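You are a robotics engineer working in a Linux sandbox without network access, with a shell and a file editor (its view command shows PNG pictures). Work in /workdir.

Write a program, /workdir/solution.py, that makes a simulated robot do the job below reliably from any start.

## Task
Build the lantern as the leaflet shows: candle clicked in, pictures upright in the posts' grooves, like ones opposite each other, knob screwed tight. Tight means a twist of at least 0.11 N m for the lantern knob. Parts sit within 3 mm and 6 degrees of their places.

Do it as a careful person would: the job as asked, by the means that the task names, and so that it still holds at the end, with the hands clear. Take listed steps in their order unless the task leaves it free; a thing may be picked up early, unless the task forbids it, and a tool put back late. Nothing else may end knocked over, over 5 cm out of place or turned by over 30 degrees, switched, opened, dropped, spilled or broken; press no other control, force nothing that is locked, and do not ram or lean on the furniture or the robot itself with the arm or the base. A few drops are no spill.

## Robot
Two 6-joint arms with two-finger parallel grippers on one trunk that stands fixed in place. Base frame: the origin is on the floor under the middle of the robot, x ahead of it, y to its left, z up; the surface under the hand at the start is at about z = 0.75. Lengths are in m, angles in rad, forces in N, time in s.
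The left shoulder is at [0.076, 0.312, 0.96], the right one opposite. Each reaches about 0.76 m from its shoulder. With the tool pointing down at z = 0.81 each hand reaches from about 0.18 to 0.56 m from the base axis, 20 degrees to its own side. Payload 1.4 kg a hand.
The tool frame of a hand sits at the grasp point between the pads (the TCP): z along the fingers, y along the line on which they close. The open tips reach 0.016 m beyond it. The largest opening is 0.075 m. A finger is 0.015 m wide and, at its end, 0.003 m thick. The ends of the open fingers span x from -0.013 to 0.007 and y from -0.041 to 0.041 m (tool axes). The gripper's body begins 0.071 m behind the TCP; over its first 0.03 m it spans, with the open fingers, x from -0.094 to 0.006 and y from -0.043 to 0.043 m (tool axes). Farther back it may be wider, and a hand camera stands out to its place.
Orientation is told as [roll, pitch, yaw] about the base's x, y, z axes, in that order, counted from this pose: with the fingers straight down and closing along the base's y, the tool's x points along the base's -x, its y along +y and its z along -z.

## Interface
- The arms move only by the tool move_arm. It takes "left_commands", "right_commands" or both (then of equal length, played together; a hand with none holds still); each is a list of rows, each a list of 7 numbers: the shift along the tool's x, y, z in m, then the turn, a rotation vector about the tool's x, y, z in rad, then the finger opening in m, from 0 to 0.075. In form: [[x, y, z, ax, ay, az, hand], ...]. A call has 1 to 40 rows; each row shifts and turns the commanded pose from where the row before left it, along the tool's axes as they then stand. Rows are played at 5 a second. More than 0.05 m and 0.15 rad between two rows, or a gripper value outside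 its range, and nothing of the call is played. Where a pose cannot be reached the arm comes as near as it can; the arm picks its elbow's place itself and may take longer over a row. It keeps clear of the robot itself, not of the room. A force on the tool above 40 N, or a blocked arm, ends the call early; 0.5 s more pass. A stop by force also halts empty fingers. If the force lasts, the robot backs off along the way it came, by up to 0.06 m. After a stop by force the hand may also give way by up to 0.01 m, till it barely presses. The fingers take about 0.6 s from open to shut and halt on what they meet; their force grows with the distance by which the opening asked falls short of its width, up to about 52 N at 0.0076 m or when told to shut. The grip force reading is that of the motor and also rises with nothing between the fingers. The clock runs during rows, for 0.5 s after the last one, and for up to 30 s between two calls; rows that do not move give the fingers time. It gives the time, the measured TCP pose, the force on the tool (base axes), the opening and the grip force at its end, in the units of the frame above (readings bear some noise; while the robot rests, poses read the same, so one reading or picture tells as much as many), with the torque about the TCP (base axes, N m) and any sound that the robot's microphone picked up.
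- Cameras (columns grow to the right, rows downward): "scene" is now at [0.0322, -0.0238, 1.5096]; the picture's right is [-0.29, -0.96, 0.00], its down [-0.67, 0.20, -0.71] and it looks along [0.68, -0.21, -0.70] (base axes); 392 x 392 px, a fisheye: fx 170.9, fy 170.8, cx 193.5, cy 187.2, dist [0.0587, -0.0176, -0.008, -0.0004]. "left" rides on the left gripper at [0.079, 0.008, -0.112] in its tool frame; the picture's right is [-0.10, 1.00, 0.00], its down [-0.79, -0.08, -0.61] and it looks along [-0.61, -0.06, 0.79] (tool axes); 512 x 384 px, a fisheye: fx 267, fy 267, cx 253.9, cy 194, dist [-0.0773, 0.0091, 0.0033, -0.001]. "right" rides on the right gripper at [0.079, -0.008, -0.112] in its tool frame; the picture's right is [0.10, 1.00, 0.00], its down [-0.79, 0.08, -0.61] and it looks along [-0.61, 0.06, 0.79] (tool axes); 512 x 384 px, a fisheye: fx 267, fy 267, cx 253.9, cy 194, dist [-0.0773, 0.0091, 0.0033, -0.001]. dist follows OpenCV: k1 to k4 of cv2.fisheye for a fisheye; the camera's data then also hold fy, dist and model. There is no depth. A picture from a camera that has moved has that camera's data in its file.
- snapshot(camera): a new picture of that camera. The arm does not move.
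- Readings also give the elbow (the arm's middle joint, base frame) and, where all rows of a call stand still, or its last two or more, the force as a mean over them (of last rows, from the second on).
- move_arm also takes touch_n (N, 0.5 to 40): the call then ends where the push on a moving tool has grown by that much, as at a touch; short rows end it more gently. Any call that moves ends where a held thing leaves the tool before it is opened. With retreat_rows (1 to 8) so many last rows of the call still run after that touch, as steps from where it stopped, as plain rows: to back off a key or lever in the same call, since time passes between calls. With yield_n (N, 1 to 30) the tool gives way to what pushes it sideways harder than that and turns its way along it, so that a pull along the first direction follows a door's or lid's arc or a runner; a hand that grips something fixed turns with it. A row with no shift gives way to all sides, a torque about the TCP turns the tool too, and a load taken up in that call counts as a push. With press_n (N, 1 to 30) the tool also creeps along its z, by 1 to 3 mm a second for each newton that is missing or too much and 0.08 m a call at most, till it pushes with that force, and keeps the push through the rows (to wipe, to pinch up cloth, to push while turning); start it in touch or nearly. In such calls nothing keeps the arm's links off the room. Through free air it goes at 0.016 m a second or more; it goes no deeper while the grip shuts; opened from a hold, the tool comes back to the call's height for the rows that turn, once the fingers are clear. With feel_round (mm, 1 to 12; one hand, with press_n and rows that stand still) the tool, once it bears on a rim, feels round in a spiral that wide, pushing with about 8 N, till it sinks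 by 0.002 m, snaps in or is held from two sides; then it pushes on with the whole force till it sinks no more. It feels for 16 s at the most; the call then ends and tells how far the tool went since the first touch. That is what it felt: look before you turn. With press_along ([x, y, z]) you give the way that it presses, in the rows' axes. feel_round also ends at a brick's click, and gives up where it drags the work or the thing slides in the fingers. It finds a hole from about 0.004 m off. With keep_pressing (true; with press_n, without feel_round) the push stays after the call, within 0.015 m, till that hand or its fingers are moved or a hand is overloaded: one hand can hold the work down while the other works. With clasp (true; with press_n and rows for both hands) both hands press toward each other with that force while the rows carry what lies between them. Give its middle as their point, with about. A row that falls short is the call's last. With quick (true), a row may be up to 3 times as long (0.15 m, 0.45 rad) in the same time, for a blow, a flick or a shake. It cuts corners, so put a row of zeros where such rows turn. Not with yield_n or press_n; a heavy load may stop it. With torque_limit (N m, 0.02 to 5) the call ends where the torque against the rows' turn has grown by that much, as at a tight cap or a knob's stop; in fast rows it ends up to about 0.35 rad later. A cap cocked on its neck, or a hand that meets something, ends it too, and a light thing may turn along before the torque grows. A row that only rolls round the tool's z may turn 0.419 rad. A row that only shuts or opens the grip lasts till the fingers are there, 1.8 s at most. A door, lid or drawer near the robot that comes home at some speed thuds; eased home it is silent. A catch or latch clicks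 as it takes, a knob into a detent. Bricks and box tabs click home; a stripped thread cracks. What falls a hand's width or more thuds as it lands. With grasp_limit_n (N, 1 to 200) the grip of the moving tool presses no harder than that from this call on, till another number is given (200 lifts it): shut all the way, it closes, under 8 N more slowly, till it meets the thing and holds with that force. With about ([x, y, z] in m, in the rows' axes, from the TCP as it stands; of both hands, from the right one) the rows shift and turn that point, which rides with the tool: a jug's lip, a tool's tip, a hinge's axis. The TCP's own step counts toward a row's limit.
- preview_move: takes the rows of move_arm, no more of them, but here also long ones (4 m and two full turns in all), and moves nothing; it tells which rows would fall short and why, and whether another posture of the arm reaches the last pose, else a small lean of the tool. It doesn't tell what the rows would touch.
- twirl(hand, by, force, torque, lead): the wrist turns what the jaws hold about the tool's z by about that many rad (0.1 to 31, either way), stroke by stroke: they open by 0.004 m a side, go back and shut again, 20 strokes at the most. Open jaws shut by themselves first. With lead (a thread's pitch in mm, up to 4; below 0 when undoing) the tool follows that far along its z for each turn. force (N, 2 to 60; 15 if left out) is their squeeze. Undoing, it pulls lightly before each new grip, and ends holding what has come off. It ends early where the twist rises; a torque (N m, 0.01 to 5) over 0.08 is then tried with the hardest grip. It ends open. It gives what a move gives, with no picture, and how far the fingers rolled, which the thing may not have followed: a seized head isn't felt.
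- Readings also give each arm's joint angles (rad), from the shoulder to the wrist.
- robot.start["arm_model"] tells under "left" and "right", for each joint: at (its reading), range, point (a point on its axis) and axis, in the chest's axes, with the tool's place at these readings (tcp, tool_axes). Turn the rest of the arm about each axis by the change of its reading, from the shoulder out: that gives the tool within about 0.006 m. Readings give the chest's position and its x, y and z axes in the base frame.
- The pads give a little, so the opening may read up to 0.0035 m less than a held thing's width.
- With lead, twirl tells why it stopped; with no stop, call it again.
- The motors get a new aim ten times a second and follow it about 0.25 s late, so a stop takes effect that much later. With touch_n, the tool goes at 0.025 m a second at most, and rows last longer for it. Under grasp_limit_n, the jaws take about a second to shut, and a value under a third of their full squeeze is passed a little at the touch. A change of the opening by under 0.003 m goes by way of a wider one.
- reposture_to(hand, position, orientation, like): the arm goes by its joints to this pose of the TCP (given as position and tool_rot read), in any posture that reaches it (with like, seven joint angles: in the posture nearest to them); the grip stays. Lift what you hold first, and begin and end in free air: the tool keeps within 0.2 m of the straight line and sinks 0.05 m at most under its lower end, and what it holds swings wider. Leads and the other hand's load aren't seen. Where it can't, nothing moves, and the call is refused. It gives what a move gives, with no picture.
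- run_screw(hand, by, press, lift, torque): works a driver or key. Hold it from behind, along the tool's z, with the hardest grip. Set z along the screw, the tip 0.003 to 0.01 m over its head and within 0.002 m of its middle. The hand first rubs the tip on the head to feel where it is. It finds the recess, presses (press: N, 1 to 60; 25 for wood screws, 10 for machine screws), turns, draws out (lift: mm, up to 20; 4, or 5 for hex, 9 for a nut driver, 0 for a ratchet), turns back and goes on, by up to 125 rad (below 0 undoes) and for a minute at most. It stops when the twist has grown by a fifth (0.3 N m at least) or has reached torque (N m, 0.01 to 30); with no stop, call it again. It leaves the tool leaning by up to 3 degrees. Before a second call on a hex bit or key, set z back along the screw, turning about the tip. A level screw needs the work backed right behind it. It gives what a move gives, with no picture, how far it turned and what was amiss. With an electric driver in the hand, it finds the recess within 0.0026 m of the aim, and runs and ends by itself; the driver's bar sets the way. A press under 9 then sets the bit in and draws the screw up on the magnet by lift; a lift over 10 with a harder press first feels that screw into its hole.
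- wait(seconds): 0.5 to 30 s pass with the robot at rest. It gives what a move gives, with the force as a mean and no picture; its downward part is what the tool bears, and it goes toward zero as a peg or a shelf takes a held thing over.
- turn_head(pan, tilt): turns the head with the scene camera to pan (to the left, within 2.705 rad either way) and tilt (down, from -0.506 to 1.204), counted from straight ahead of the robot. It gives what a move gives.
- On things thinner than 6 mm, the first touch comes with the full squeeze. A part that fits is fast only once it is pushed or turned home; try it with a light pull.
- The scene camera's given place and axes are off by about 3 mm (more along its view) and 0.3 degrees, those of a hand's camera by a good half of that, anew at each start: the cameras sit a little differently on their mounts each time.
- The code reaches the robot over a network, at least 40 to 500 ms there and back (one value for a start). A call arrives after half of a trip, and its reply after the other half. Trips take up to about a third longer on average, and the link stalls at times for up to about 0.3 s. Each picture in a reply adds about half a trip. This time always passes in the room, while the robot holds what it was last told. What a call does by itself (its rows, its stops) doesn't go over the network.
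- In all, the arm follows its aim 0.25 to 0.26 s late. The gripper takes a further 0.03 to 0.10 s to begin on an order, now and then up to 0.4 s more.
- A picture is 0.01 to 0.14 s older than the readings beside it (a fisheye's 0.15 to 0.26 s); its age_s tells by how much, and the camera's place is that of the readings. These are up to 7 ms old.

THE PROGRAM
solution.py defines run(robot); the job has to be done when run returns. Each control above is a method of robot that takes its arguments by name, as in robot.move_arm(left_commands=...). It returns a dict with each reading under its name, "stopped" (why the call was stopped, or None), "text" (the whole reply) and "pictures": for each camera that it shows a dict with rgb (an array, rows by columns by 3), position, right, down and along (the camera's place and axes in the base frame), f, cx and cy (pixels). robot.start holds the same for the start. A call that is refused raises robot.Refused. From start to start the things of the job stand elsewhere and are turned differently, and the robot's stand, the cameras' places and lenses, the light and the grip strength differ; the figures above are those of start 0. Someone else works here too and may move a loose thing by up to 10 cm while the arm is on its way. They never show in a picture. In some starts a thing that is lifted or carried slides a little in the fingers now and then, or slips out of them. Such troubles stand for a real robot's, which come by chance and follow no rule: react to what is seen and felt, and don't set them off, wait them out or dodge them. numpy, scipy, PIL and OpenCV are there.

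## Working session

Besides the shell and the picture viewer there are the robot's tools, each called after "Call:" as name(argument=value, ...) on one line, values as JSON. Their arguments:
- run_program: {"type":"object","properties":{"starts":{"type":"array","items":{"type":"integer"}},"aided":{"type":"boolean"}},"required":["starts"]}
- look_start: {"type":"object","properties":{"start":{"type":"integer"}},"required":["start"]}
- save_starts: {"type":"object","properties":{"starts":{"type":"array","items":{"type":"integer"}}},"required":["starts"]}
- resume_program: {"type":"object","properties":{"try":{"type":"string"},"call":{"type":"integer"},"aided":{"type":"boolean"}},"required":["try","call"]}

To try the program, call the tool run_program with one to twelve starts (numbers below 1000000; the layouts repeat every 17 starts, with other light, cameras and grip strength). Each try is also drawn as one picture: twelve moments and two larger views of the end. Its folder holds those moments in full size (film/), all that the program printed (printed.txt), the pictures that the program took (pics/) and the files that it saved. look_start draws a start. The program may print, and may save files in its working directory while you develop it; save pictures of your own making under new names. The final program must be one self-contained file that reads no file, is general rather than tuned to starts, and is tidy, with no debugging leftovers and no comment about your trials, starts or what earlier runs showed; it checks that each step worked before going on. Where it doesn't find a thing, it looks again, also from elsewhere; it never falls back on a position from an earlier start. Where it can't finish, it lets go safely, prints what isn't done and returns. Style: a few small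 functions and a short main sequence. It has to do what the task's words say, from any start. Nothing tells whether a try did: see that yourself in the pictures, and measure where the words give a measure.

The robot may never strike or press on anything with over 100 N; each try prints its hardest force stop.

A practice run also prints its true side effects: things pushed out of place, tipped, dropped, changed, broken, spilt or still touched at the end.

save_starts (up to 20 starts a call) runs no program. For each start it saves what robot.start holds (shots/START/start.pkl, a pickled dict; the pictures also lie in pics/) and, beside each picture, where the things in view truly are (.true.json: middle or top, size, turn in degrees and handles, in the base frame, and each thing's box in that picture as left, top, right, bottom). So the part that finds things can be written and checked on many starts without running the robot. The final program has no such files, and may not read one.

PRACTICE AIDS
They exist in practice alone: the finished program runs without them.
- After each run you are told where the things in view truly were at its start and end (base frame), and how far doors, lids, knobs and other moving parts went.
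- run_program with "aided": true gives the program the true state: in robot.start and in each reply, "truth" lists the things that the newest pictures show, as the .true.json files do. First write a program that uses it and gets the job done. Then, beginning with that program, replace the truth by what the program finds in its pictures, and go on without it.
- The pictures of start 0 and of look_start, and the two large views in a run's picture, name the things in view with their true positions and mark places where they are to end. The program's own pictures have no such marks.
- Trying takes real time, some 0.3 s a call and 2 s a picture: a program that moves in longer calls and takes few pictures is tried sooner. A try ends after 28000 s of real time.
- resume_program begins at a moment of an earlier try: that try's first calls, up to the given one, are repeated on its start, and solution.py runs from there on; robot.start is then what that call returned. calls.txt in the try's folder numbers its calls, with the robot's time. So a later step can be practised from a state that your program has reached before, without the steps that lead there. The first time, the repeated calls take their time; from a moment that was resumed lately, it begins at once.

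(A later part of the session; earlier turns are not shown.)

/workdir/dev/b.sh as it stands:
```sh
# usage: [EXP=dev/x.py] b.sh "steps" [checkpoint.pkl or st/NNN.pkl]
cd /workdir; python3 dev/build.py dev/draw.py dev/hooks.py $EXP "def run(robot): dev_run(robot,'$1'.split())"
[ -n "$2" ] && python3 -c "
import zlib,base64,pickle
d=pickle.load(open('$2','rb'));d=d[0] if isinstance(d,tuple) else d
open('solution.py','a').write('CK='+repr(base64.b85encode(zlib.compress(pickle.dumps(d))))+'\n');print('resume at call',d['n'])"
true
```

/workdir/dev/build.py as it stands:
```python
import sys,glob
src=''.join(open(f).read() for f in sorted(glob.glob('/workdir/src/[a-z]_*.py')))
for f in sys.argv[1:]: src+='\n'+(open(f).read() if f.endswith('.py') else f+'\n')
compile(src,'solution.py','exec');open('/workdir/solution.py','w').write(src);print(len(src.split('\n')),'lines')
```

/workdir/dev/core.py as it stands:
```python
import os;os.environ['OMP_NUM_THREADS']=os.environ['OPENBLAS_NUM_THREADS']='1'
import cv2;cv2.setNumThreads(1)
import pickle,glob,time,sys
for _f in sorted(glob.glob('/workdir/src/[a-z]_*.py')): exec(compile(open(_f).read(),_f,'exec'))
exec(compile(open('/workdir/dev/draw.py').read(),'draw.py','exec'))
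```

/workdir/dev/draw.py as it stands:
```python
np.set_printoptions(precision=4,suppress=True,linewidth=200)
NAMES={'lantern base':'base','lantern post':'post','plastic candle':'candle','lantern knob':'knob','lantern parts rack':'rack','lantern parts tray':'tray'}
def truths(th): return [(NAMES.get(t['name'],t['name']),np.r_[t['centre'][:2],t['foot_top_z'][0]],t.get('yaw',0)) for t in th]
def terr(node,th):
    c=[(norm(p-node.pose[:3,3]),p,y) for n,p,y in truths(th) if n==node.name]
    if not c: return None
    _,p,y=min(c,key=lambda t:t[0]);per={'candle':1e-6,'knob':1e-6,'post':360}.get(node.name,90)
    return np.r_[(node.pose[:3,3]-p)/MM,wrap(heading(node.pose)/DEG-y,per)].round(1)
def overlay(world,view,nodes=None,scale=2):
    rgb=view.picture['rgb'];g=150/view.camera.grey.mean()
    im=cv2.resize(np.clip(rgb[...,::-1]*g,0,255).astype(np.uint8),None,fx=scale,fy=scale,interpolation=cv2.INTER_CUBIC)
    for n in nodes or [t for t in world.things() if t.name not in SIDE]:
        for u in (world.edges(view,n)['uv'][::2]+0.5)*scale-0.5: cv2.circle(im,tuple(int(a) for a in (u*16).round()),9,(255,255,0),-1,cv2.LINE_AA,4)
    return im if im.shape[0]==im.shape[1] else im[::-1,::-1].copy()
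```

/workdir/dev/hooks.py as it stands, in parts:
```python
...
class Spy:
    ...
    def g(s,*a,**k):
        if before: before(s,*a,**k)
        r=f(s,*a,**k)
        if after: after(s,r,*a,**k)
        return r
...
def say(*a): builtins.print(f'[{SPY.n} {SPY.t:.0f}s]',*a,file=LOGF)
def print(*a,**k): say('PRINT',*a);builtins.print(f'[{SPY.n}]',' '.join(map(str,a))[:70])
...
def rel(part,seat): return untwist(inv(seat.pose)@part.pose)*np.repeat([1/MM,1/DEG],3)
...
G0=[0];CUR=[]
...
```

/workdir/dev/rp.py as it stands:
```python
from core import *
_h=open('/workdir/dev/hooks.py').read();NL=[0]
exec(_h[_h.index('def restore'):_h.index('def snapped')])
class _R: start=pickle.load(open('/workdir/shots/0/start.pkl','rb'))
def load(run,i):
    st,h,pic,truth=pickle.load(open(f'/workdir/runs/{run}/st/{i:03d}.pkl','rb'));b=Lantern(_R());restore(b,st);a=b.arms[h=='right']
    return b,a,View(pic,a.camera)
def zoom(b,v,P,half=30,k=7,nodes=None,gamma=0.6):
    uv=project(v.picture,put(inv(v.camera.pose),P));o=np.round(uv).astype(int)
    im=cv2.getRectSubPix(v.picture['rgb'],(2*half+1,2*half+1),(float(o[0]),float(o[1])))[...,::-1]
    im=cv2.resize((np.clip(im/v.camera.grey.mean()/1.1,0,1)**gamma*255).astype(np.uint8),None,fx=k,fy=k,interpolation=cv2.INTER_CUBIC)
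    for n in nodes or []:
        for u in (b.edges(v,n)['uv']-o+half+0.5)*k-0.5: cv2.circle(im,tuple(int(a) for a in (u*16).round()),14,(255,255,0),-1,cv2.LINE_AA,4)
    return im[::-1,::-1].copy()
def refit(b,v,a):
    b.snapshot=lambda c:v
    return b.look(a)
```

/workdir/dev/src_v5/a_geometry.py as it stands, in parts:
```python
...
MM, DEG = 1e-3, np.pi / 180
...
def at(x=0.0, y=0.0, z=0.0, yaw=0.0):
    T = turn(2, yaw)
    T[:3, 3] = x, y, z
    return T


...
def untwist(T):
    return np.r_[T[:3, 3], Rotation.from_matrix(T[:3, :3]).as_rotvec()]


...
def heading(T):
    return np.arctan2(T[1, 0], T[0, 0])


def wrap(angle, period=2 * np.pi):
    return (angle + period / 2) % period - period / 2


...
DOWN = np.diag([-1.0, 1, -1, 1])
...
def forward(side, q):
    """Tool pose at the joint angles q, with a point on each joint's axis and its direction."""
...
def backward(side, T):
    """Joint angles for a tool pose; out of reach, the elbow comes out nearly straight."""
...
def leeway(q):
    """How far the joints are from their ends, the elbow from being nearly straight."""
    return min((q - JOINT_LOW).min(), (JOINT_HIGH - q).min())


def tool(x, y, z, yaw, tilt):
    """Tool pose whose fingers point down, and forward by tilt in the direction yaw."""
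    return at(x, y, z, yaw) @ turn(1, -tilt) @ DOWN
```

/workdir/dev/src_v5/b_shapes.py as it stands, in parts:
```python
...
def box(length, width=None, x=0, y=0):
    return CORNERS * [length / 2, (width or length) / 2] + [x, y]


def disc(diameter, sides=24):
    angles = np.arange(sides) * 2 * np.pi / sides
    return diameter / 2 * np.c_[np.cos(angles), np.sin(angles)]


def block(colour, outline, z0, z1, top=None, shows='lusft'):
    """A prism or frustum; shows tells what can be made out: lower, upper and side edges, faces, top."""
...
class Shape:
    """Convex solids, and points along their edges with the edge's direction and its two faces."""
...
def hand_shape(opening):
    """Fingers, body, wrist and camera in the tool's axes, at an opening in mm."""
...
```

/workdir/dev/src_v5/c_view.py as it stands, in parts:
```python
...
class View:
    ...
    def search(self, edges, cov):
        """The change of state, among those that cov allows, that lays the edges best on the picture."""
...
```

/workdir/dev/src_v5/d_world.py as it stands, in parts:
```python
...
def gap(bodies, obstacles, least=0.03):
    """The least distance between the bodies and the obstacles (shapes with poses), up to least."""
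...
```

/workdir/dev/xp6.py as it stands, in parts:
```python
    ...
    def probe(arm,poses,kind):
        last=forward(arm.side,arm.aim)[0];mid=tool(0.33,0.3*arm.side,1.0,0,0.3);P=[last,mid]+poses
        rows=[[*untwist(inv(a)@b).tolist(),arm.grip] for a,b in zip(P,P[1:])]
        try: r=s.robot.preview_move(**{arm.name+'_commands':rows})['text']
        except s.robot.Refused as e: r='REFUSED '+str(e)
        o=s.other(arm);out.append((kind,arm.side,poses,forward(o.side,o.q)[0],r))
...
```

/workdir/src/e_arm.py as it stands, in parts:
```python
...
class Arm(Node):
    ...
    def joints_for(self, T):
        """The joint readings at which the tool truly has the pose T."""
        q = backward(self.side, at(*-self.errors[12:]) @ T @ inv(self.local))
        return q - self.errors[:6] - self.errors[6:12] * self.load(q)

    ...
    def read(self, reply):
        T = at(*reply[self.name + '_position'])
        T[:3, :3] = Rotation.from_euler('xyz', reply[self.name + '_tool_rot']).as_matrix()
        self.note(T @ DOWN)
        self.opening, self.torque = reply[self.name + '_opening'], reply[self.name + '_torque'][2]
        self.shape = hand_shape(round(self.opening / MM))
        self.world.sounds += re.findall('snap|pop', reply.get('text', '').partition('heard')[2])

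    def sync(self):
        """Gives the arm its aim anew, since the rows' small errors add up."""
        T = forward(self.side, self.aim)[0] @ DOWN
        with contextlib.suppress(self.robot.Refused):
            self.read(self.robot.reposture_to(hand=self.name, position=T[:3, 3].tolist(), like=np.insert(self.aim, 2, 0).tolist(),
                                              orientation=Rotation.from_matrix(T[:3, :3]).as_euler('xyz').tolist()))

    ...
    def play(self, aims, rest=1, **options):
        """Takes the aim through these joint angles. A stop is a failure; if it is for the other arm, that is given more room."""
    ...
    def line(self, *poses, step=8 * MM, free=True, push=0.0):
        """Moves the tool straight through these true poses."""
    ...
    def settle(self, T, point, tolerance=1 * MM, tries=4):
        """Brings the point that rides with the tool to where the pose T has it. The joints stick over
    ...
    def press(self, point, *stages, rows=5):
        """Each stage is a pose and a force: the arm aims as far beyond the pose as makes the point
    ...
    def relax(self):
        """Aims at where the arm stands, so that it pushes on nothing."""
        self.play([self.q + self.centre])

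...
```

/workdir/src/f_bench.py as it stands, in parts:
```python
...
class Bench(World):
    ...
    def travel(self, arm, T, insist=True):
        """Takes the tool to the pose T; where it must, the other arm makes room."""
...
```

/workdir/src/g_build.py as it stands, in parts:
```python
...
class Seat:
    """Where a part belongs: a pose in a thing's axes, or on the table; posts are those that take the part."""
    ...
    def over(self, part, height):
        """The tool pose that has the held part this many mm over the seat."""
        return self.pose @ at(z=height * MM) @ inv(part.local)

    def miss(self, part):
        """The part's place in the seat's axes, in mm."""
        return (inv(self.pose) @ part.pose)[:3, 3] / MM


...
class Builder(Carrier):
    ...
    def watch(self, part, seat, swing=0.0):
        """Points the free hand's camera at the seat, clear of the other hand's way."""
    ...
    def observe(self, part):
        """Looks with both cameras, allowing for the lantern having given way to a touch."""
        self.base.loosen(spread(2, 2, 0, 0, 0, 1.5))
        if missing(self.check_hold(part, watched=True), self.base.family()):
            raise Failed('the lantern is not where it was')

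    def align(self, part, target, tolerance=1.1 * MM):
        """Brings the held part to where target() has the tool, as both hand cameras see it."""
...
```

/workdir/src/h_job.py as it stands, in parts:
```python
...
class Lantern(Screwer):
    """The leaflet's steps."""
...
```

```bash
cd /workdir; cat > dev/xp9.py <<'E'
def exp(s):
    arm=s.arms[1];arm.sync();out=[]
    for y,z in ((-0.3,0.77),(-0.12,0.77),(-0.45,0.77),(-0.1,0.88)):
      for yaw in range(-120,121,30):
        for tilt in (-15,0,20,40):
            Ts=[forward(arm.side,arm.aim)[0],tool(0.36,y,0.93,0,0.2),tool(0.36,y,0.93,yaw*DEG,tilt*DEG),tool(0.33,y,z,yaw*DEG,tilt*DEG),tool(0.12,y,z,yaw*DEG,tilt*DEG)]
            rows=[[*untwist(inv(a)@b).tolist(),0.05] for a,b in zip(Ts,Ts[1:])]
            try: r=s.robot.r.preview_move(right_commands=rows);t=r['text']
            except Exception as e: t='EXC '+str(e)
            out.append((y,z,yaw,tilt,t))
    pickle.dump(out,open('probe.pkl','wb'))
Lantern.exp=exp
E
EXP=dev/xp9.py sh dev/b.sh "exp"
```

```text
1712 lines
```

Call:
run_program(starts=[66], aided=true)

```text
start 66: the program ran to its end; ended at 54 s after 145 calls; force stops 0; side effects: none; picture: runs/030_start66/film.png
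truly, at the start (base frame, m): lantern base middle [0.418, -0.123, 0.765], turned -93.0 degrees; lantern post middle [0.295, 0.035, 0.819], turned -90.0 degrees; lantern post middle [0.347, 0.035, 0.819], turned 90.0 degrees; lantern post middle [0.399, 0.035, 0.819], turned 0.0 degrees; lantern post middle [0.451, 0.035, 0.819], turned -180.0 degrees; blossom panel middle [0.293, 0.16, 0.806], turned -90.0 degrees; fish panel middle [0.345, 0.16, 0.806], turned -90.0 degrees; blossom panel middle [0.449, 0.16, 0.806], turned -90.0 degrees; fish panel middle [0.397, 0.16, 0.806], turned -90.0 degrees; top frame middle [0.32, -0.318, 0.798], turned -89.0 degrees; large roof middle [0.481, -0.323, 0.772], turned -89.0 degrees; small roof middle [0.435, -0.476, 0.769], turned 9.0 degrees; plastic candle middle [0.496, 0.177, 0.782], turned 71.0 degrees; lantern knob middle [0.22, -0.296, 0.769], turned 53.0 degrees; lantern parts rack middle [0.395, 0.12, 0.76], turned -90.0 degrees; lantern parts tray middle [0.408, -0.384, 0.755], turned -89.0 degrees
truly, at the end (base frame, m): lantern base middle [0.418, -0.123, 0.765], turned -93.0 degrees; lantern post middle [0.295, 0.035, 0.819], turned -90.0 degrees; lantern post middle [0.347, 0.035, 0.819], turned 90.0 degrees; lantern post middle [0.399, 0.035, 0.819], turned 0.0 degrees; lantern post middle [0.451, 0.035, 0.819], turned -180.0 degrees; blossom panel middle [0.293, 0.16, 0.806], turned -90.0 degrees; fish panel middle [0.345, 0.16, 0.806], turned -90.0 degrees; blossom panel middle [0.449, 0.16, 0.806], turned -90.0 degrees; fish panel middle [0.397, 0.16, 0.806], turned -90.0 degrees; top frame middle [0.32, -0.318, 0.798], turned -89.0 degrees; large roof middle [0.481, -0.323, 0.772], turned -89.0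 degrees; small roof middle [0.435, -0.476, 0.769], turned 9.0 degrees; plastic candle middle [0.496, 0.177, 0.782], turned 71.0 degrees; lantern knob middle [0.22, -0.296, 0.769], turned 53.0 degrees; lantern parts rack middle [0.395, 0.12, 0.76], turned -90.0 degrees; lantern parts tray middle [0.408, -0.384, 0.755], turned -89.0 degrees
[1] end, real 82 cpu 1
```

```bash
cd /workdir; cat > dev/w9.py <<'E'
from rp import *
import re
P=pickle.load(open('runs/030_start66/probe.pkl','rb'));print(P[18][4][:500]);last=None
for y,z,yaw,tilt,t in P:
    if (y,z,tilt==-15,yaw)==(y,z,True,-120): print('\n',y,z,end='')
    if tilt==-15: print(f'\n {yaw:4d}',end=' ')
    m=re.search(r'row 4[^;]*?:([^;]*);[^0-9]*([0-9.]+) m and ([0-9.]+)',t);early=re.search(r'row [123]\b',t)
    if m:
        x=0.12+float(m[2]);g=gap([(hand_shape(50),tool(x,y,z,yaw*DEG,tilt*DEG))],[(Shape(block('black', box(400, 1000, -45), 700, 890), block('black', disc(130, 8) + [60, -300], 890, 1020),step=50*MM),np.eye(4))],0.2)
        print(f"| {'E' if early else ' '}{'B' if 'body' in m[1] else 'o'} x{x*1000:.0f} r{float(m[3]):.1f} g{g*1000:3.0f} l{leeway(backward(-1,tool(x,y,z,yaw*DEG,tilt*DEG))):5.2f}",end=' ')
    else: print('| ?',t[:20],end=' ')
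E
python3 dev/w9.py
```

```text
right hand would fall short: row 4 (row 4: the arm would meet the robot's body; short by 0.182 m and 0.0 rad; no clear posture reaches the last pose from here)

 -0.3 0.77
 -120 |  B x271 r0.0 g 22 l 0.32 |  B x264 r0.0 g 25 l 0.17 | ? right hand would fal | ? right hand would fal 
  -90 |  B x228 r0.0 g 26 l 0.38 |  B x228 r0.0 g 26 l 0.31 |  B x228 r0.0 g 26 l 0.30 |  o x235 r0.0 g 33 l-0.01 
  -60 |  B x214 r0.0 g 15 l 0.50 |  B x221 r0.0 g -2 l 0.36 |  B x251 r0.0 g -3 l 0.31 |  B x262 r0.0 g -6 l 0.27 
  -30 |  B x190 r0.0 g -6 l 0.51 |  B x201 r0.0 g-16 l 0.33 |  B x292 r0.0 g-10 l 0.40 |  B x309 r0.0 g-17 l 0.19 
    0 |  B x173 r0.0 g-24 l 0.47 |  B x205 r0.0 g-29 l 0.37 |  B x302 r0.0 g-12 l 0.42 |  B x322 r0.0 g-19 l 0.15 
   30 |  B x191 r0.0 g -5 l 0.51 |  B x202 r0.0 g-16 l 0.34 |  B x284 r0.0 g-17 l 0.37 |  B x300 r0.0 g-26 l 0.16 
   60 |  B x216 r0.0 g 16 l 0.51 |  B x222 r0.0 g -2 l 0.36 |  B x234 r0.0 g-20 l 0.24 |  B x245 r0.0 g-20 l 0.22 
   90 |  B x228 r0.0 g 26 l 0.38 |  B x228 r0.0 g 26 l 0.31 |  B x228 r0.0 g 26 l 0.30 |  o x236 r0.0 g 34 l-0.01 
  120 |  B x272 r0.0 g 23 l 0.33 |  B x266 r0.0 g 26 l 0.17 | ? right hand would fal | ? right hand would fal 
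 -0.12 0.77
 -120 | ? right hand would fal | ? right hand would fal | ? right hand would fal | ? right hand would fal 
  -90 |  o x241 r0.0 g 39 l-0.01 |  o x310 r0.0 g108 l-0.01 | ? right hand would fal | ? right hand would fal 
  -60 |  B x215 r0.0 g 15 l 0.50 |  B x221 r0.0 g -2 l 0.35 |  B x251 r0.0 g -3 l 0.18 |  o x286 r0.0 g 18 l 0.00 
  -30 |  B x190 r0.0 g 11 l 0.62 |  B x200 r0.0 g -2 l 0.57 |  B x292 r0.0 g-10 l 0.75 |  B x309 r0.0 g-17 l 0.71 
    0 |  B x165 r0.0 g -0 l 0.72 |  B x171 r0.0 g -2 l 0.57 |  B x302 r0.0 g-12 l 0.70 |  B x322 r0.0 g-19 l 0.49 
   30 | ? right hand would fal |  B x201 r0.0 g -2 l 0.70 |  B x284 r0.0 g-17 l 0.61 |  B x300 r0.0 g-26 l 0.31 
   60 |  B x216 r0.0 g 16 l 0.77 |  B x223 r0.0 g -2 l 0.78 |  B x234 r0.0 g-20 l 0.46 |  B x245 r0.0 g-20 l 0.16 
   90 |  B x227 r0.0 g 25 l 0.83 |  B x227 r0.0 g 25 l 0.75 |  B x227 r0.0 g 25 l 0.48 |  B x227 r0.0 g 25 l 0.27 
  120 |  B x273 r0.0 g 24 l 0.89 |  B x265 r0.0 g 22 l 0.77 |  B x253 r0.0 g 27 l 0.65 |  B x232 r0.0 g 24 l 0.47 
 -0.45 0.77
 -120 |  B x226 r0.0 g -6 l 0.67 |  B x226 r0.0 g -5 l 0.56 |  B x226 r0.0 g  1 l 0.49 |  B x226 r0.0 g 18 l 0.33 
  -90 | ? every row is in reac | ? every row is in reac |  B x227 r0.0 g 25 l 0.41 |  B x227 r0.0 g 25 l 0.23 
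  -60 |  B x132 r0.0 g-45 l 0.69 |  B x152 r0.0 g-39 l 0.49 |  B x250 r0.0 g -4 l 0.43 |  B x260 r0.0 g -8 l 0.16 
  -30 |  B x145 r0.0 g-30 l 0.68 |  B x161 r0.0 g-21 l 0.50 |  B x293 r0.0 g -9 l 0.56 |  B x311 r0.0 g-15 l 0.27 
    0 |  B x166 r0.0 g  1 l 0.64 |  B x173 r0.0 g -2 l 0.48 |  B x198 r0.0 g-48 l 0.32 |  B x222 r0.0 g-75 l 0.18 
   30 |  B x189 r0.0 g 11 l 0.56 |  B x203 r0.0 g -2 l 0.50 |  B x220 r0.0 g-18 l 0.45 |  B x234 r0.0 g-11 l 0.47 
   60 |  B x215 r0.0 g 16 l 0.46 |  B x223 r0.0 g 11 l 0.47 |  B x227 r0.0 g 16 l 0.20 |  o x258 r0.0 g 20 l-0.02 
   90 |  B x227 r0.0 g 25 l 0.11 |  o x257 r0.0 g 55 l-0.01 | ? right hand would fal | ? right hand would fal 
  120 | ? right hand would fal | ? right hand would fal | ? right hand would fal | ? right hand would fal 
 -0.1 0.88
 -120 | ? right hand would fal | ? right hand would fal | ? right hand would fal | ? right hand would fal 
  -90 |  o x279 r0.0 g 77 l-0.01 | ? right hand would fal | ? right hand would fal | ? right hand would fal 
  -60 | ? every row is in reac |  o x141 r0.0 g-25 l 0.01 |  o x209 r0.0 g 16 l 0.00 |  o x299 r0.0 g 34 l-0.01 
  -30 | ? every row is in reac | ? every row is in reac | ? every row is in reac |  o x155 r0.0 g-16 l-0.01 
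    0 | ? every row is in reac | ? every row is in reac | ? every row is in reac | ? every row is in reac 
   30 | ? right hand would fal | ? every row is in reac | ? every row is in reac | ? every row is in reac 
   60 | ? right hand would fal | ? every row is in reac | ? every row is in reac |  B x143 r0.0 g-28 l 0.27 
   90 | ? right hand would fal | ? every row is in reac | ? every row is in reac | ? every row is in reac 
  120 | ? right hand would fal | ? every row is in reac | ? every row is in reac | ? every row is in reac 
```

```bash
cd /workdir; cat > dev/xp10.py <<'E'
def exp(s):
    part=s.frame;arm=part.parent;out=[]
    seats=[Seat(s.base,at(z=0.122,yaw=k*np.pi/2),s.posts) for k in range(4)]
    seat=min(seats,key=lambda t:abs(wrap(heading(t.over(part,0)@DOWN)-80*DEG)))
    CUR[:]=[part,seat];G0[0]=part.local
    for a in s.arms: a.sync()
    s.watch(part,seat);s.travel(arm,seat.over(part,25));o=part.local[:3,3]
    pts=sorted(itertools.product((-3,-1.5,0,1.5,3),repeat=2),key=lambda p:np.hypot(*p))
    for n,(v,(x,y)) in enumerate([(v,p) for p in pts for v in (0,1)]):
        if n%5==0:
            s.observe(part);s.align(part,lambda:seat.over(part,19));say('TRUTH',rel(part,seat),[(t['name'][-5:],*t['centre'],t['yaw'],t['tilt']) for t in SPY.truth if t['name'] in('top frame','lantern post','lantern base')])
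        T=at(x*MM,y*MM)@seat.over(part,19);arm.settle(T,o,tries=3);r=[rel(part,seat)]
        for h in (15,7):
            low=at(z=(h-seat.miss(part)[2])*MM)@arm.pose
            if v: arm.play(np.linspace(arm.aim,arm.aim+arm.joints_for(low)-arm.q,4)[1:])
            else: arm.line(low,step=3*MM,free=False)
            r.append(rel(part,seat))
        arm.press(o,(low,[0,0,-1.5]),rows=3);r.append(rel(part,seat));say('TAP',v,x,y,*r)
        arm.relax();arm.line(at(z=(25-seat.miss(part)[2])*MM)@arm.pose,free=False);arm.line(seat.over(part,24))
Lantern.exp=exp
E
EXP=dev/xp10.py sh dev/b.sh "exp" runs/029_start53/st/176.pkl
```

```text
1720 lines
resume at call 531
```

Call:
resume_program(try="029_start53", call=531, aided=true)

```text
start 53: the program ran to its end; ended at 1891 s after 504 calls; force stops 0; side effects: nl top is still touched; picture: runs/031_start53/film.png
truly, at the start (base frame, m): lantern base middle [0.346, -0.16, 0.765], turned 27.0 degrees; lantern post middle [0.34, 0.003, 0.819], turned -93.0 degrees; lantern post middle [0.392, 0.0, 0.819], turned 87.0 degrees; lantern post middle [0.444, -0.003, 0.819], turned -3.0 degrees; lantern post middle [0.496, -0.006, 0.819], turned 177.0 degrees; blossom panel middle [0.346, 0.128, 0.806], turned -93.0 degrees; fish panel middle [0.398, 0.125, 0.806], turned -93.0 degrees; blossom panel middle [0.502, 0.119, 0.806], turned -93.0 degrees; fish panel middle [0.45, 0.122, 0.806], turned -93.0 degrees; top frame middle [0.369, -0.399, 0.798], turned -80.0 degrees; large roof middle [0.524, -0.37, 0.772], turned -90.0 degrees; small roof middle [0.524, -0.52, 0.769], turned -90.0 degrees; plastic candle middle [0.515, -0.116, 0.776], turned 95.0 degrees; lantern knob middle [0.268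, -0.343, 0.769], turned -109.0 degrees; lantern parts tray middle [0.45, -0.43, 0.755], turned -90.0 degrees; lantern parts rack middle [0.445, 0.082, 0.76], turned -93.0 degrees
truly, at the end (base frame, m): lantern base middle [0.313, -0.117, 0.765], turned 79.0 degrees; lantern post middle [0.367, -0.08, 0.822], turned 169.0 degrees; lantern post middle [0.259, -0.153, 0.822], turned -11.0 degrees; lantern post middle [0.277, -0.063, 0.822], turned -101.0 degrees; lantern post middle [0.35, -0.171, 0.822], turned 79.0 degrees; blossom panel middle [0.268, -0.108, 0.822], turned -101.0 degrees; fish panel middle [0.304, -0.162, 0.822], turned 169.0 degrees; blossom panel middle [0.359, -0.125, 0.822], turned -101.0 degrees; fish panel middle [0.322, -0.072, 0.822], turned -11.0 degrees; top frame middle [0.314, -0.116, 0.939], turned -11.0 degrees; large roof middle [0.524, -0.37, 0.772], turned -90.0 degrees; small roof middle [0.524, -0.52, 0.769], turned -90.0 degrees; lantern knob middle [0.268, -0.343, 0.769], turned -109.0 degrees; lantern parts rack middle [0.445, 0.082, 0.76], turned -93.0 degrees; lantern parts tray middle [0.45, -0.43, 0.755], turned -90.0 degrees
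[1035] end, real 1251 cpu 41
```

```bash
cd /workdir; grep -E "TAP|TRUTH" runs/031_start53/log.txt | python3 -c "
import sys,re
for l in sys.stdin:
    if 'TRUTH' in l:
        print('TRUTH',' '.join(re.findall(r'\[([^\]]*)\]',l)[1].split()[:3]),re.findall(r\"\('frame[^)]*\)\",l));continue
    a=[[float(x) for x in g.split()] for g in re.findall(r'\[([^\]]*)\]',l)[1:]]
    print(' '.join(l.split()[3:6]),*['(%.1f %.1f %.1f y%.1f)'%(r[0],r[1],r[2],r[5]) for r in a],'IN' if a[-1][2]<10 else '')
"
```

```text
TRUTH -0.94 0.58 18.26 ["('frame', 0.313, -0.118, 0.934, -10.0, 0)"]
0 0 0 (0.1 0.2 17.6 y0.2) (0.5 -0.4 17.0 y0.1) (4.2 -1.7 13.6 y-0.2) (3.1 -2.4 13.9 y-0.3) 
1 0 0 (-0.3 -0.1 18.7 y-0.2) (-0.3 -0.1 16.1 y-0.1) (2.3 -1.3 13.5 y-0.7) (1.7 -1.8 13.6 y-0.8) 
0 -1.5 0 (-0.6 0.9 19.6 y-0.1) (-0.2 0.7 15.5 y-0.1) (3.2 -2.2 13.4 y-0.4) (2.6 -2.4 13.7 y-0.5) 
1 -1.5 0 (0.2 1.1 19.3 y-0.2) (0.3 0.6 16.9 y-0.4) (3.6 -1.5 13.6 y-0.9) (3.4 -1.4 13.7 y-0.9) 
0 0 -1.5 (-1.4 0.2 19.6 y0.1) (-1.2 0.2 15.8 y0.0) (2.2 -2.3 13.7 y-0.2) (1.9 -2.4 13.7 y-0.4) 
TRUTH -1. -0.81 18.5 ["('frame', 0.315, -0.118, 0.934, -11.0, 0)"]
1 0 -1.5 (-1.0 -0.8 18.5 y-0.2) (0.2 0.4 16.5 y-0.2) (2.0 -1.2 13.8 y-0.5) (1.6 -1.5 13.7 y-0.7) 
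0 0 1.5 (0.8 0.1 18.8 y0.2) (1.0 0.3 16.6 y0.2) (4.5 -2.3 14.0 y-0.2) (4.0 -2.4 13.9 y-0.3) 
1 0 1.5 (1.9 0.9 18.3 y0.1) (2.2 0.2 15.6 y0.1) (5.2 -0.8 13.8 y-0.4) (4.3 -0.8 13.5 y-0.4) 
0 1.5 0 (0.9 -1.8 18.4 y0.1) (0.5 -1.7 16.2 y0.1) (4.5 -3.1 13.7 y-0.2) (4.1 -3.3 13.7 y-0.3) 
1 1.5 0 (0.9 -1.1 18.8 y0.2) (0.5 -1.1 16.1 y0.2) (4.8 -2.7 13.6 y-0.1) (4.5 -2.9 13.6 y-0.1) 
TRUTH -0.84 -0.73 17.95 ["('frame', 0.314, -0.117, 0.934, -11.0, 0)"]
0 -1.5 -1.5 (-1.5 1.6 19.2 y0.2) (-1.4 1.2 15.0 y0.2) (-1.0 0.9 8.2 y0.1) (-2.8 1.7 6.3 y0.1) IN
1 -1.5 -1.5 (-1.9 1.1 19.1 y-0.3) (-1.1 0.1 15.1 y-0.3) (0.0 -0.4 13.3 y-0.8) (-1.1 -1.0 13.3 y-0.9) 
0 -1.5 1.5 (1.4 1.0 20.0 y-0.2) (1.8 0.5 15.7 y-0.2) (4.7 -0.6 13.7 y-0.5) (4.3 -1.1 13.5 y-0.5) 
1 -1.5 1.5 (1.5 2.2 19.7 y0.1) (1.6 1.6 14.0 y0.1) (1.4 2.4 7.8 y0.1) (0.9 2.4 6.8 y0.0) IN
0 1.5 -1.5 (-1.4 -1.3 18.3 y0.1) (-0.6 -2.2 16.5 y0.0) (3.2 -3.7 13.6 y-0.4) (2.5 -4.1 13.8 y-0.6) 
TRUTH -0.92 -1.35 17.96 ["('frame', 0.315, -0.118, 0.933, -11.0, 0)"]
1 1.5 -1.5 (-0.9 -1.4 18.0 y-0.1) (-0.0 0.1 15.7 y-0.0) (1.7 -0.5 13.8 y-0.4) (1.0 0.1 13.6 y-0.4) 
0 1.5 1.5 (1.4 -1.6 19.9 y-0.1) (1.6 -1.6 15.5 y-0.2) (5.1 -2.6 13.7 y-0.4) (3.5 -2.3 13.8 y-0.5) 
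1 1.5 1.5 (1.8 -1.2 19.2 y0.1) (2.6 -1.5 15.3 y-0.1) (5.8 -2.3 13.8 y-0.4) (5.6 -2.7 13.8 y-0.4) 
0 -3 0 (-0.5 3.7 19.1 y0.0) (0.1 3.4 16.2 y0.1) (5.5 -2.3 12.3 y-0.1) (5.1 -2.7 12.2 y-0.2) 
1 -3 0 (-0.2 3.8 19.1 y-0.1) (0.3 3.2 15.6 y-0.0) (0.1 3.3 7.4 y-0.0) (-0.5 3.0 6.6 y-0.2) IN
TRUTH -0.35 -0.81 18.6 ["('frame', 0.315, -0.117, 0.934, -10.0, 0)"]
0 0 -3 (-3.6 -0.6 19.4 y0.0) (-2.8 -0.8 15.9 y0.1) (-1.1 -2.0 13.7 y-0.4) (-1.8 -2.3 13.7 y-0.5) 
1 0 -3 (-3.7 -1.1 18.6 y0.0) (-3.1 -1.4 16.0 y-0.2) (0.7 -2.2 13.9 y-0.3) (-0.2 -3.2 13.9 y-0.6) 
0 0 3 (2.4 1.0 18.7 y0.0) (3.4 0.1 17.6 y-0.0) (7.4 -2.5 13.7 y-0.2) (6.9 -2.3 13.9 y-0.2) 
1 0 3 (3.3 -0.2 19.3 y0.0) (3.4 1.2 14.6 y-0.1) (7.0 -0.2 13.8 y-0.3) (6.7 -0.1 13.9 y-0.3) 
0 3 0 (0.4 -2.0 19.6 y0.1) (0.3 -2.0 14.5 y0.1) (4.5 -2.7 13.9 y-0.2) (4.1 -3.2 13.9 y-0.4) 
TRUTH -1.13 -0.33 19.01 ["('frame', 0.314, -0.117, 0.935, -11.0, 0)"]
1 3 0 (1.4 -2.6 19.7 y0.1) (1.8 -2.4 14.5 y0.1) (3.5 -4.0 13.7 y-0.4) (3.0 -3.9 13.7 y-0.4) 
0 -3 -1.5 (-2.6 2.8 18.4 y0.0) (-1.9 1.9 16.4 y-0.0) (3.2 0.3 13.6 y-0.3) (2.6 -0.2 13.4 y-0.3) 
1 -3 -1.5 (-2.3 3.1 19.4 y-0.3) (-2.5 3.0 14.9 y-0.3) (4.8 1.2 12.5 y-0.3) (6.1 0.8 12.3 y-0.3) 
0 -3 1.5 (0.8 2.6 18.3 y0.0) (0.3 3.4 15.8 y-0.0) (0.3 3.6 6.6 y-0.0) (-0.3 3.3 6.0 y-0.2) IN
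1 -3 1.5 (0.4 3.6 18.8 y-0.1) (0.2 3.5 14.3 y-0.1) (0.8 2.9 8.1 y-0.2) (-0.9 3.9 6.5 y-0.2) IN
TRUTH -0.95 -1.04 17.85 ["('frame', 0.315, -0.117, 0.933, -11.0, 0)"]
0 -1.5 -3 (-3.6 1.1 19.4 y0.1) (-3.8 0.9 15.7 y-0.0) (-0.3 -0.2 13.8 y-0.4) (-1.4 -1.3 13.7 y-0.7) 
1 -1.5 -3 (-2.8 1.3 19.5 y0.1) (-2.9 1.2 15.7 y0.1) (0.4 -0.5 13.7 y-0.3) (-0.1 -0.5 13.8 y-0.3) 
0 -1.5 3 (3.0 1.2 18.4 y-0.1) (3.6 0.8 16.4 y-0.1) (7.5 -1.6 13.8 y-0.7) (6.3 -1.3 14.0 y-0.7) 
1 -1.5 3 (2.5 1.7 18.2 y-0.1) (1.9 2.6 15.3 y-0.1) (2.1 2.0 8.2 y-0.1) (0.8 3.2 6.1 y-0.1) IN
0 1.5 -3 (-3.4 -2.1 19.1 y0.0) (-3.2 -2.2 15.5 y-0.0) (0.6 -3.9 13.8 y-0.3) (-0.5 -4.3 14.0 y-0.5) 
TRUTH -1.46 -0.74 17.11 ["('frame', 0.315, -0.117, 0.933, -11.0, 1)"]
1 1.5 -3 (-4.2 -2.0 18.5 y0.1) (-3.6 -3.4 16.9 y-0.1) (-0.3 -4.2 13.6 y-0.4) (-1.4 -5.4 13.7 y-0.7) 
0 1.5 3 (2.8 -1.5 19.3 y-0.1) (3.0 -0.5 15.0 y-0.1) (6.7 -2.1 13.8 y-0.6) (6.4 -2.3 13.9 y-0.6) 
1 1.5 3 (3.4 -0.5 19.6 y-0.1) (3.9 -0.9 15.5 y-0.1) (7.8 -1.4 13.7 y-0.3) (7.3 -1.6 13.7 y-0.3) 
0 3 -1.5 (-0.9 -1.7 18.7 y-0.0) (-0.6 -2.0 16.4 y-0.0) (4.0 -5.3 13.6 y-0.3) (3.8 -5.2 13.6 y-0.3) 
1 3 -1.5 (-1.6 -2.8 19.1 y0.2) (-0.9 -3.1 16.3 y0.1) (4.2 -4.8 13.7 y-0.2) (3.5 -5.2 13.8 y-0.4) 
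TRUTH -1.55 -0.91 18.25 ["('frame', 0.315, -0.118, 0.934, -11.0, 0)"]
0 3 1.5 (2.7 -3.1 19.8 y-0.2) (3.8 -3.8 15.4 y-0.2) (7.5 -5.6 13.6 y-0.6) (7.2 -6.1 13.7 y-0.7) 
1 3 1.5 (2.4 -2.0 19.1 y0.2) (2.3 -2.2 14.4 y0.2) (5.8 -3.3 13.9 y-0.1) (5.5 -3.7 13.6 y-0.1) 
0 -3 -3 (-3.5 2.9 18.6 y0.1) (-3.4 2.6 15.7 y-0.1) (2.7 0.7 13.2 y-0.4) (3.4 -0.4 12.9 y-0.5) 
1 -3 -3 (-3.7 2.7 17.9 y-0.1) (-3.7 3.1 15.9 y-0.1) (3.8 0.9 12.7 y-0.3) (3.1 0.8 12.7 y-0.3) 
0 -3 3 (2.4 3.5 19.1 y-0.2) (2.6 3.1 15.8 y-0.2) (7.3 1.6 13.7 y-0.5) (6.4 1.4 13.8 y-0.6) 
TRUTH -2.01 -1.19 18.57 ["('frame', 0.315, -0.118, 0.934, -11.0, 1)"]
1 -3 3 (2.9 3.5 19.7 y-0.2) (3.5 3.5 14.7 y-0.2) (5.8 2.5 13.9 y-0.5) (5.4 2.8 13.9 y-0.6) 
0 3 -3 (-1.6 -2.9 19.0 y0.1) (-1.6 -3.1 14.7 y0.1) (3.3 -4.4 13.9 y-0.3) (2.8 -4.5 14.0 y-0.4) 
1 3 -3 (-2.7 -3.1 18.2 y0.1) (-2.7 -3.5 16.1 y-0.0) (2.5 -5.5 14.0 y-0.3) (1.6 -6.1 13.9 y-0.4) 
0 3 3 (3.7 -2.8 19.3 y-0.3) (4.2 -3.5 14.9 y-0.3) (9.0 -4.9 13.8 y-0.4) (8.5 -5.2 13.8 y-0.5) 
1 3 3 (3.9 -2.4 19.1 y0.1) (4.0 -2.4 15.2 y0.1) (8.6 -4.0 13.9 y-0.1) (8.4 -4.8 13.9 y-0.2) 
```

```bash
cd /workdir; cat > dev/w10.py <<'E'
import glob,re,collections,sys
H=collections.defaultdict(collections.Counter);bad=[]
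for f in sorted(glob.glob('runs/'+(sys.argv[1] if len(sys.argv)>1 else '02[7-9]')+'_*/log.txt')):
    t=open(f).read()
    for m in re.finditer(r'took (\S+)(.*?)(?=TAKE|THREAD|\Z)',t,re.S):
        n=len(re.findall('START',m[2]));k=m[1].replace('blossom','panel').replace('fish','panel')
        if n: H[k][n]+=1
        if n>5: bad.append((f[5:16],k,n))
for k,c in H.items(): print(k,sorted(c.items()))
print(bad)
E
python3 dev/w10.py
```

```text
candle [(1, 32), (2, 1), (4, 1)]
post [(1, 100), (2, 16), (3, 4), (4, 5), (5, 1), (9, 1)]
panel [(1, 87), (2, 18), (3, 9), (4, 4), (5, 1), (6, 1), (8, 1), (10, 1), (12, 1), (13, 1)]
top [(1, 22), (2, 2), (4, 1), (9, 1), (10, 1), (11, 1)]
large [(1, 25)]
small [(1, 24), (2, 1)]
knob [(1, 17), (2, 4), (12, 1)]
[('027_start31', 'panel', 6), ('027_start35', 'panel', 10), ('027_start36', 'panel', 8), ('028_start40', 'post', 9), ('028_start42', 'knob', 12), ('028_start49', 'panel', 13), ('028_start50', 'panel', 12), ('028_start55', 'top', 11), ('029_start53', 'top', 9), ('029_start59', 'top', 10)]
```

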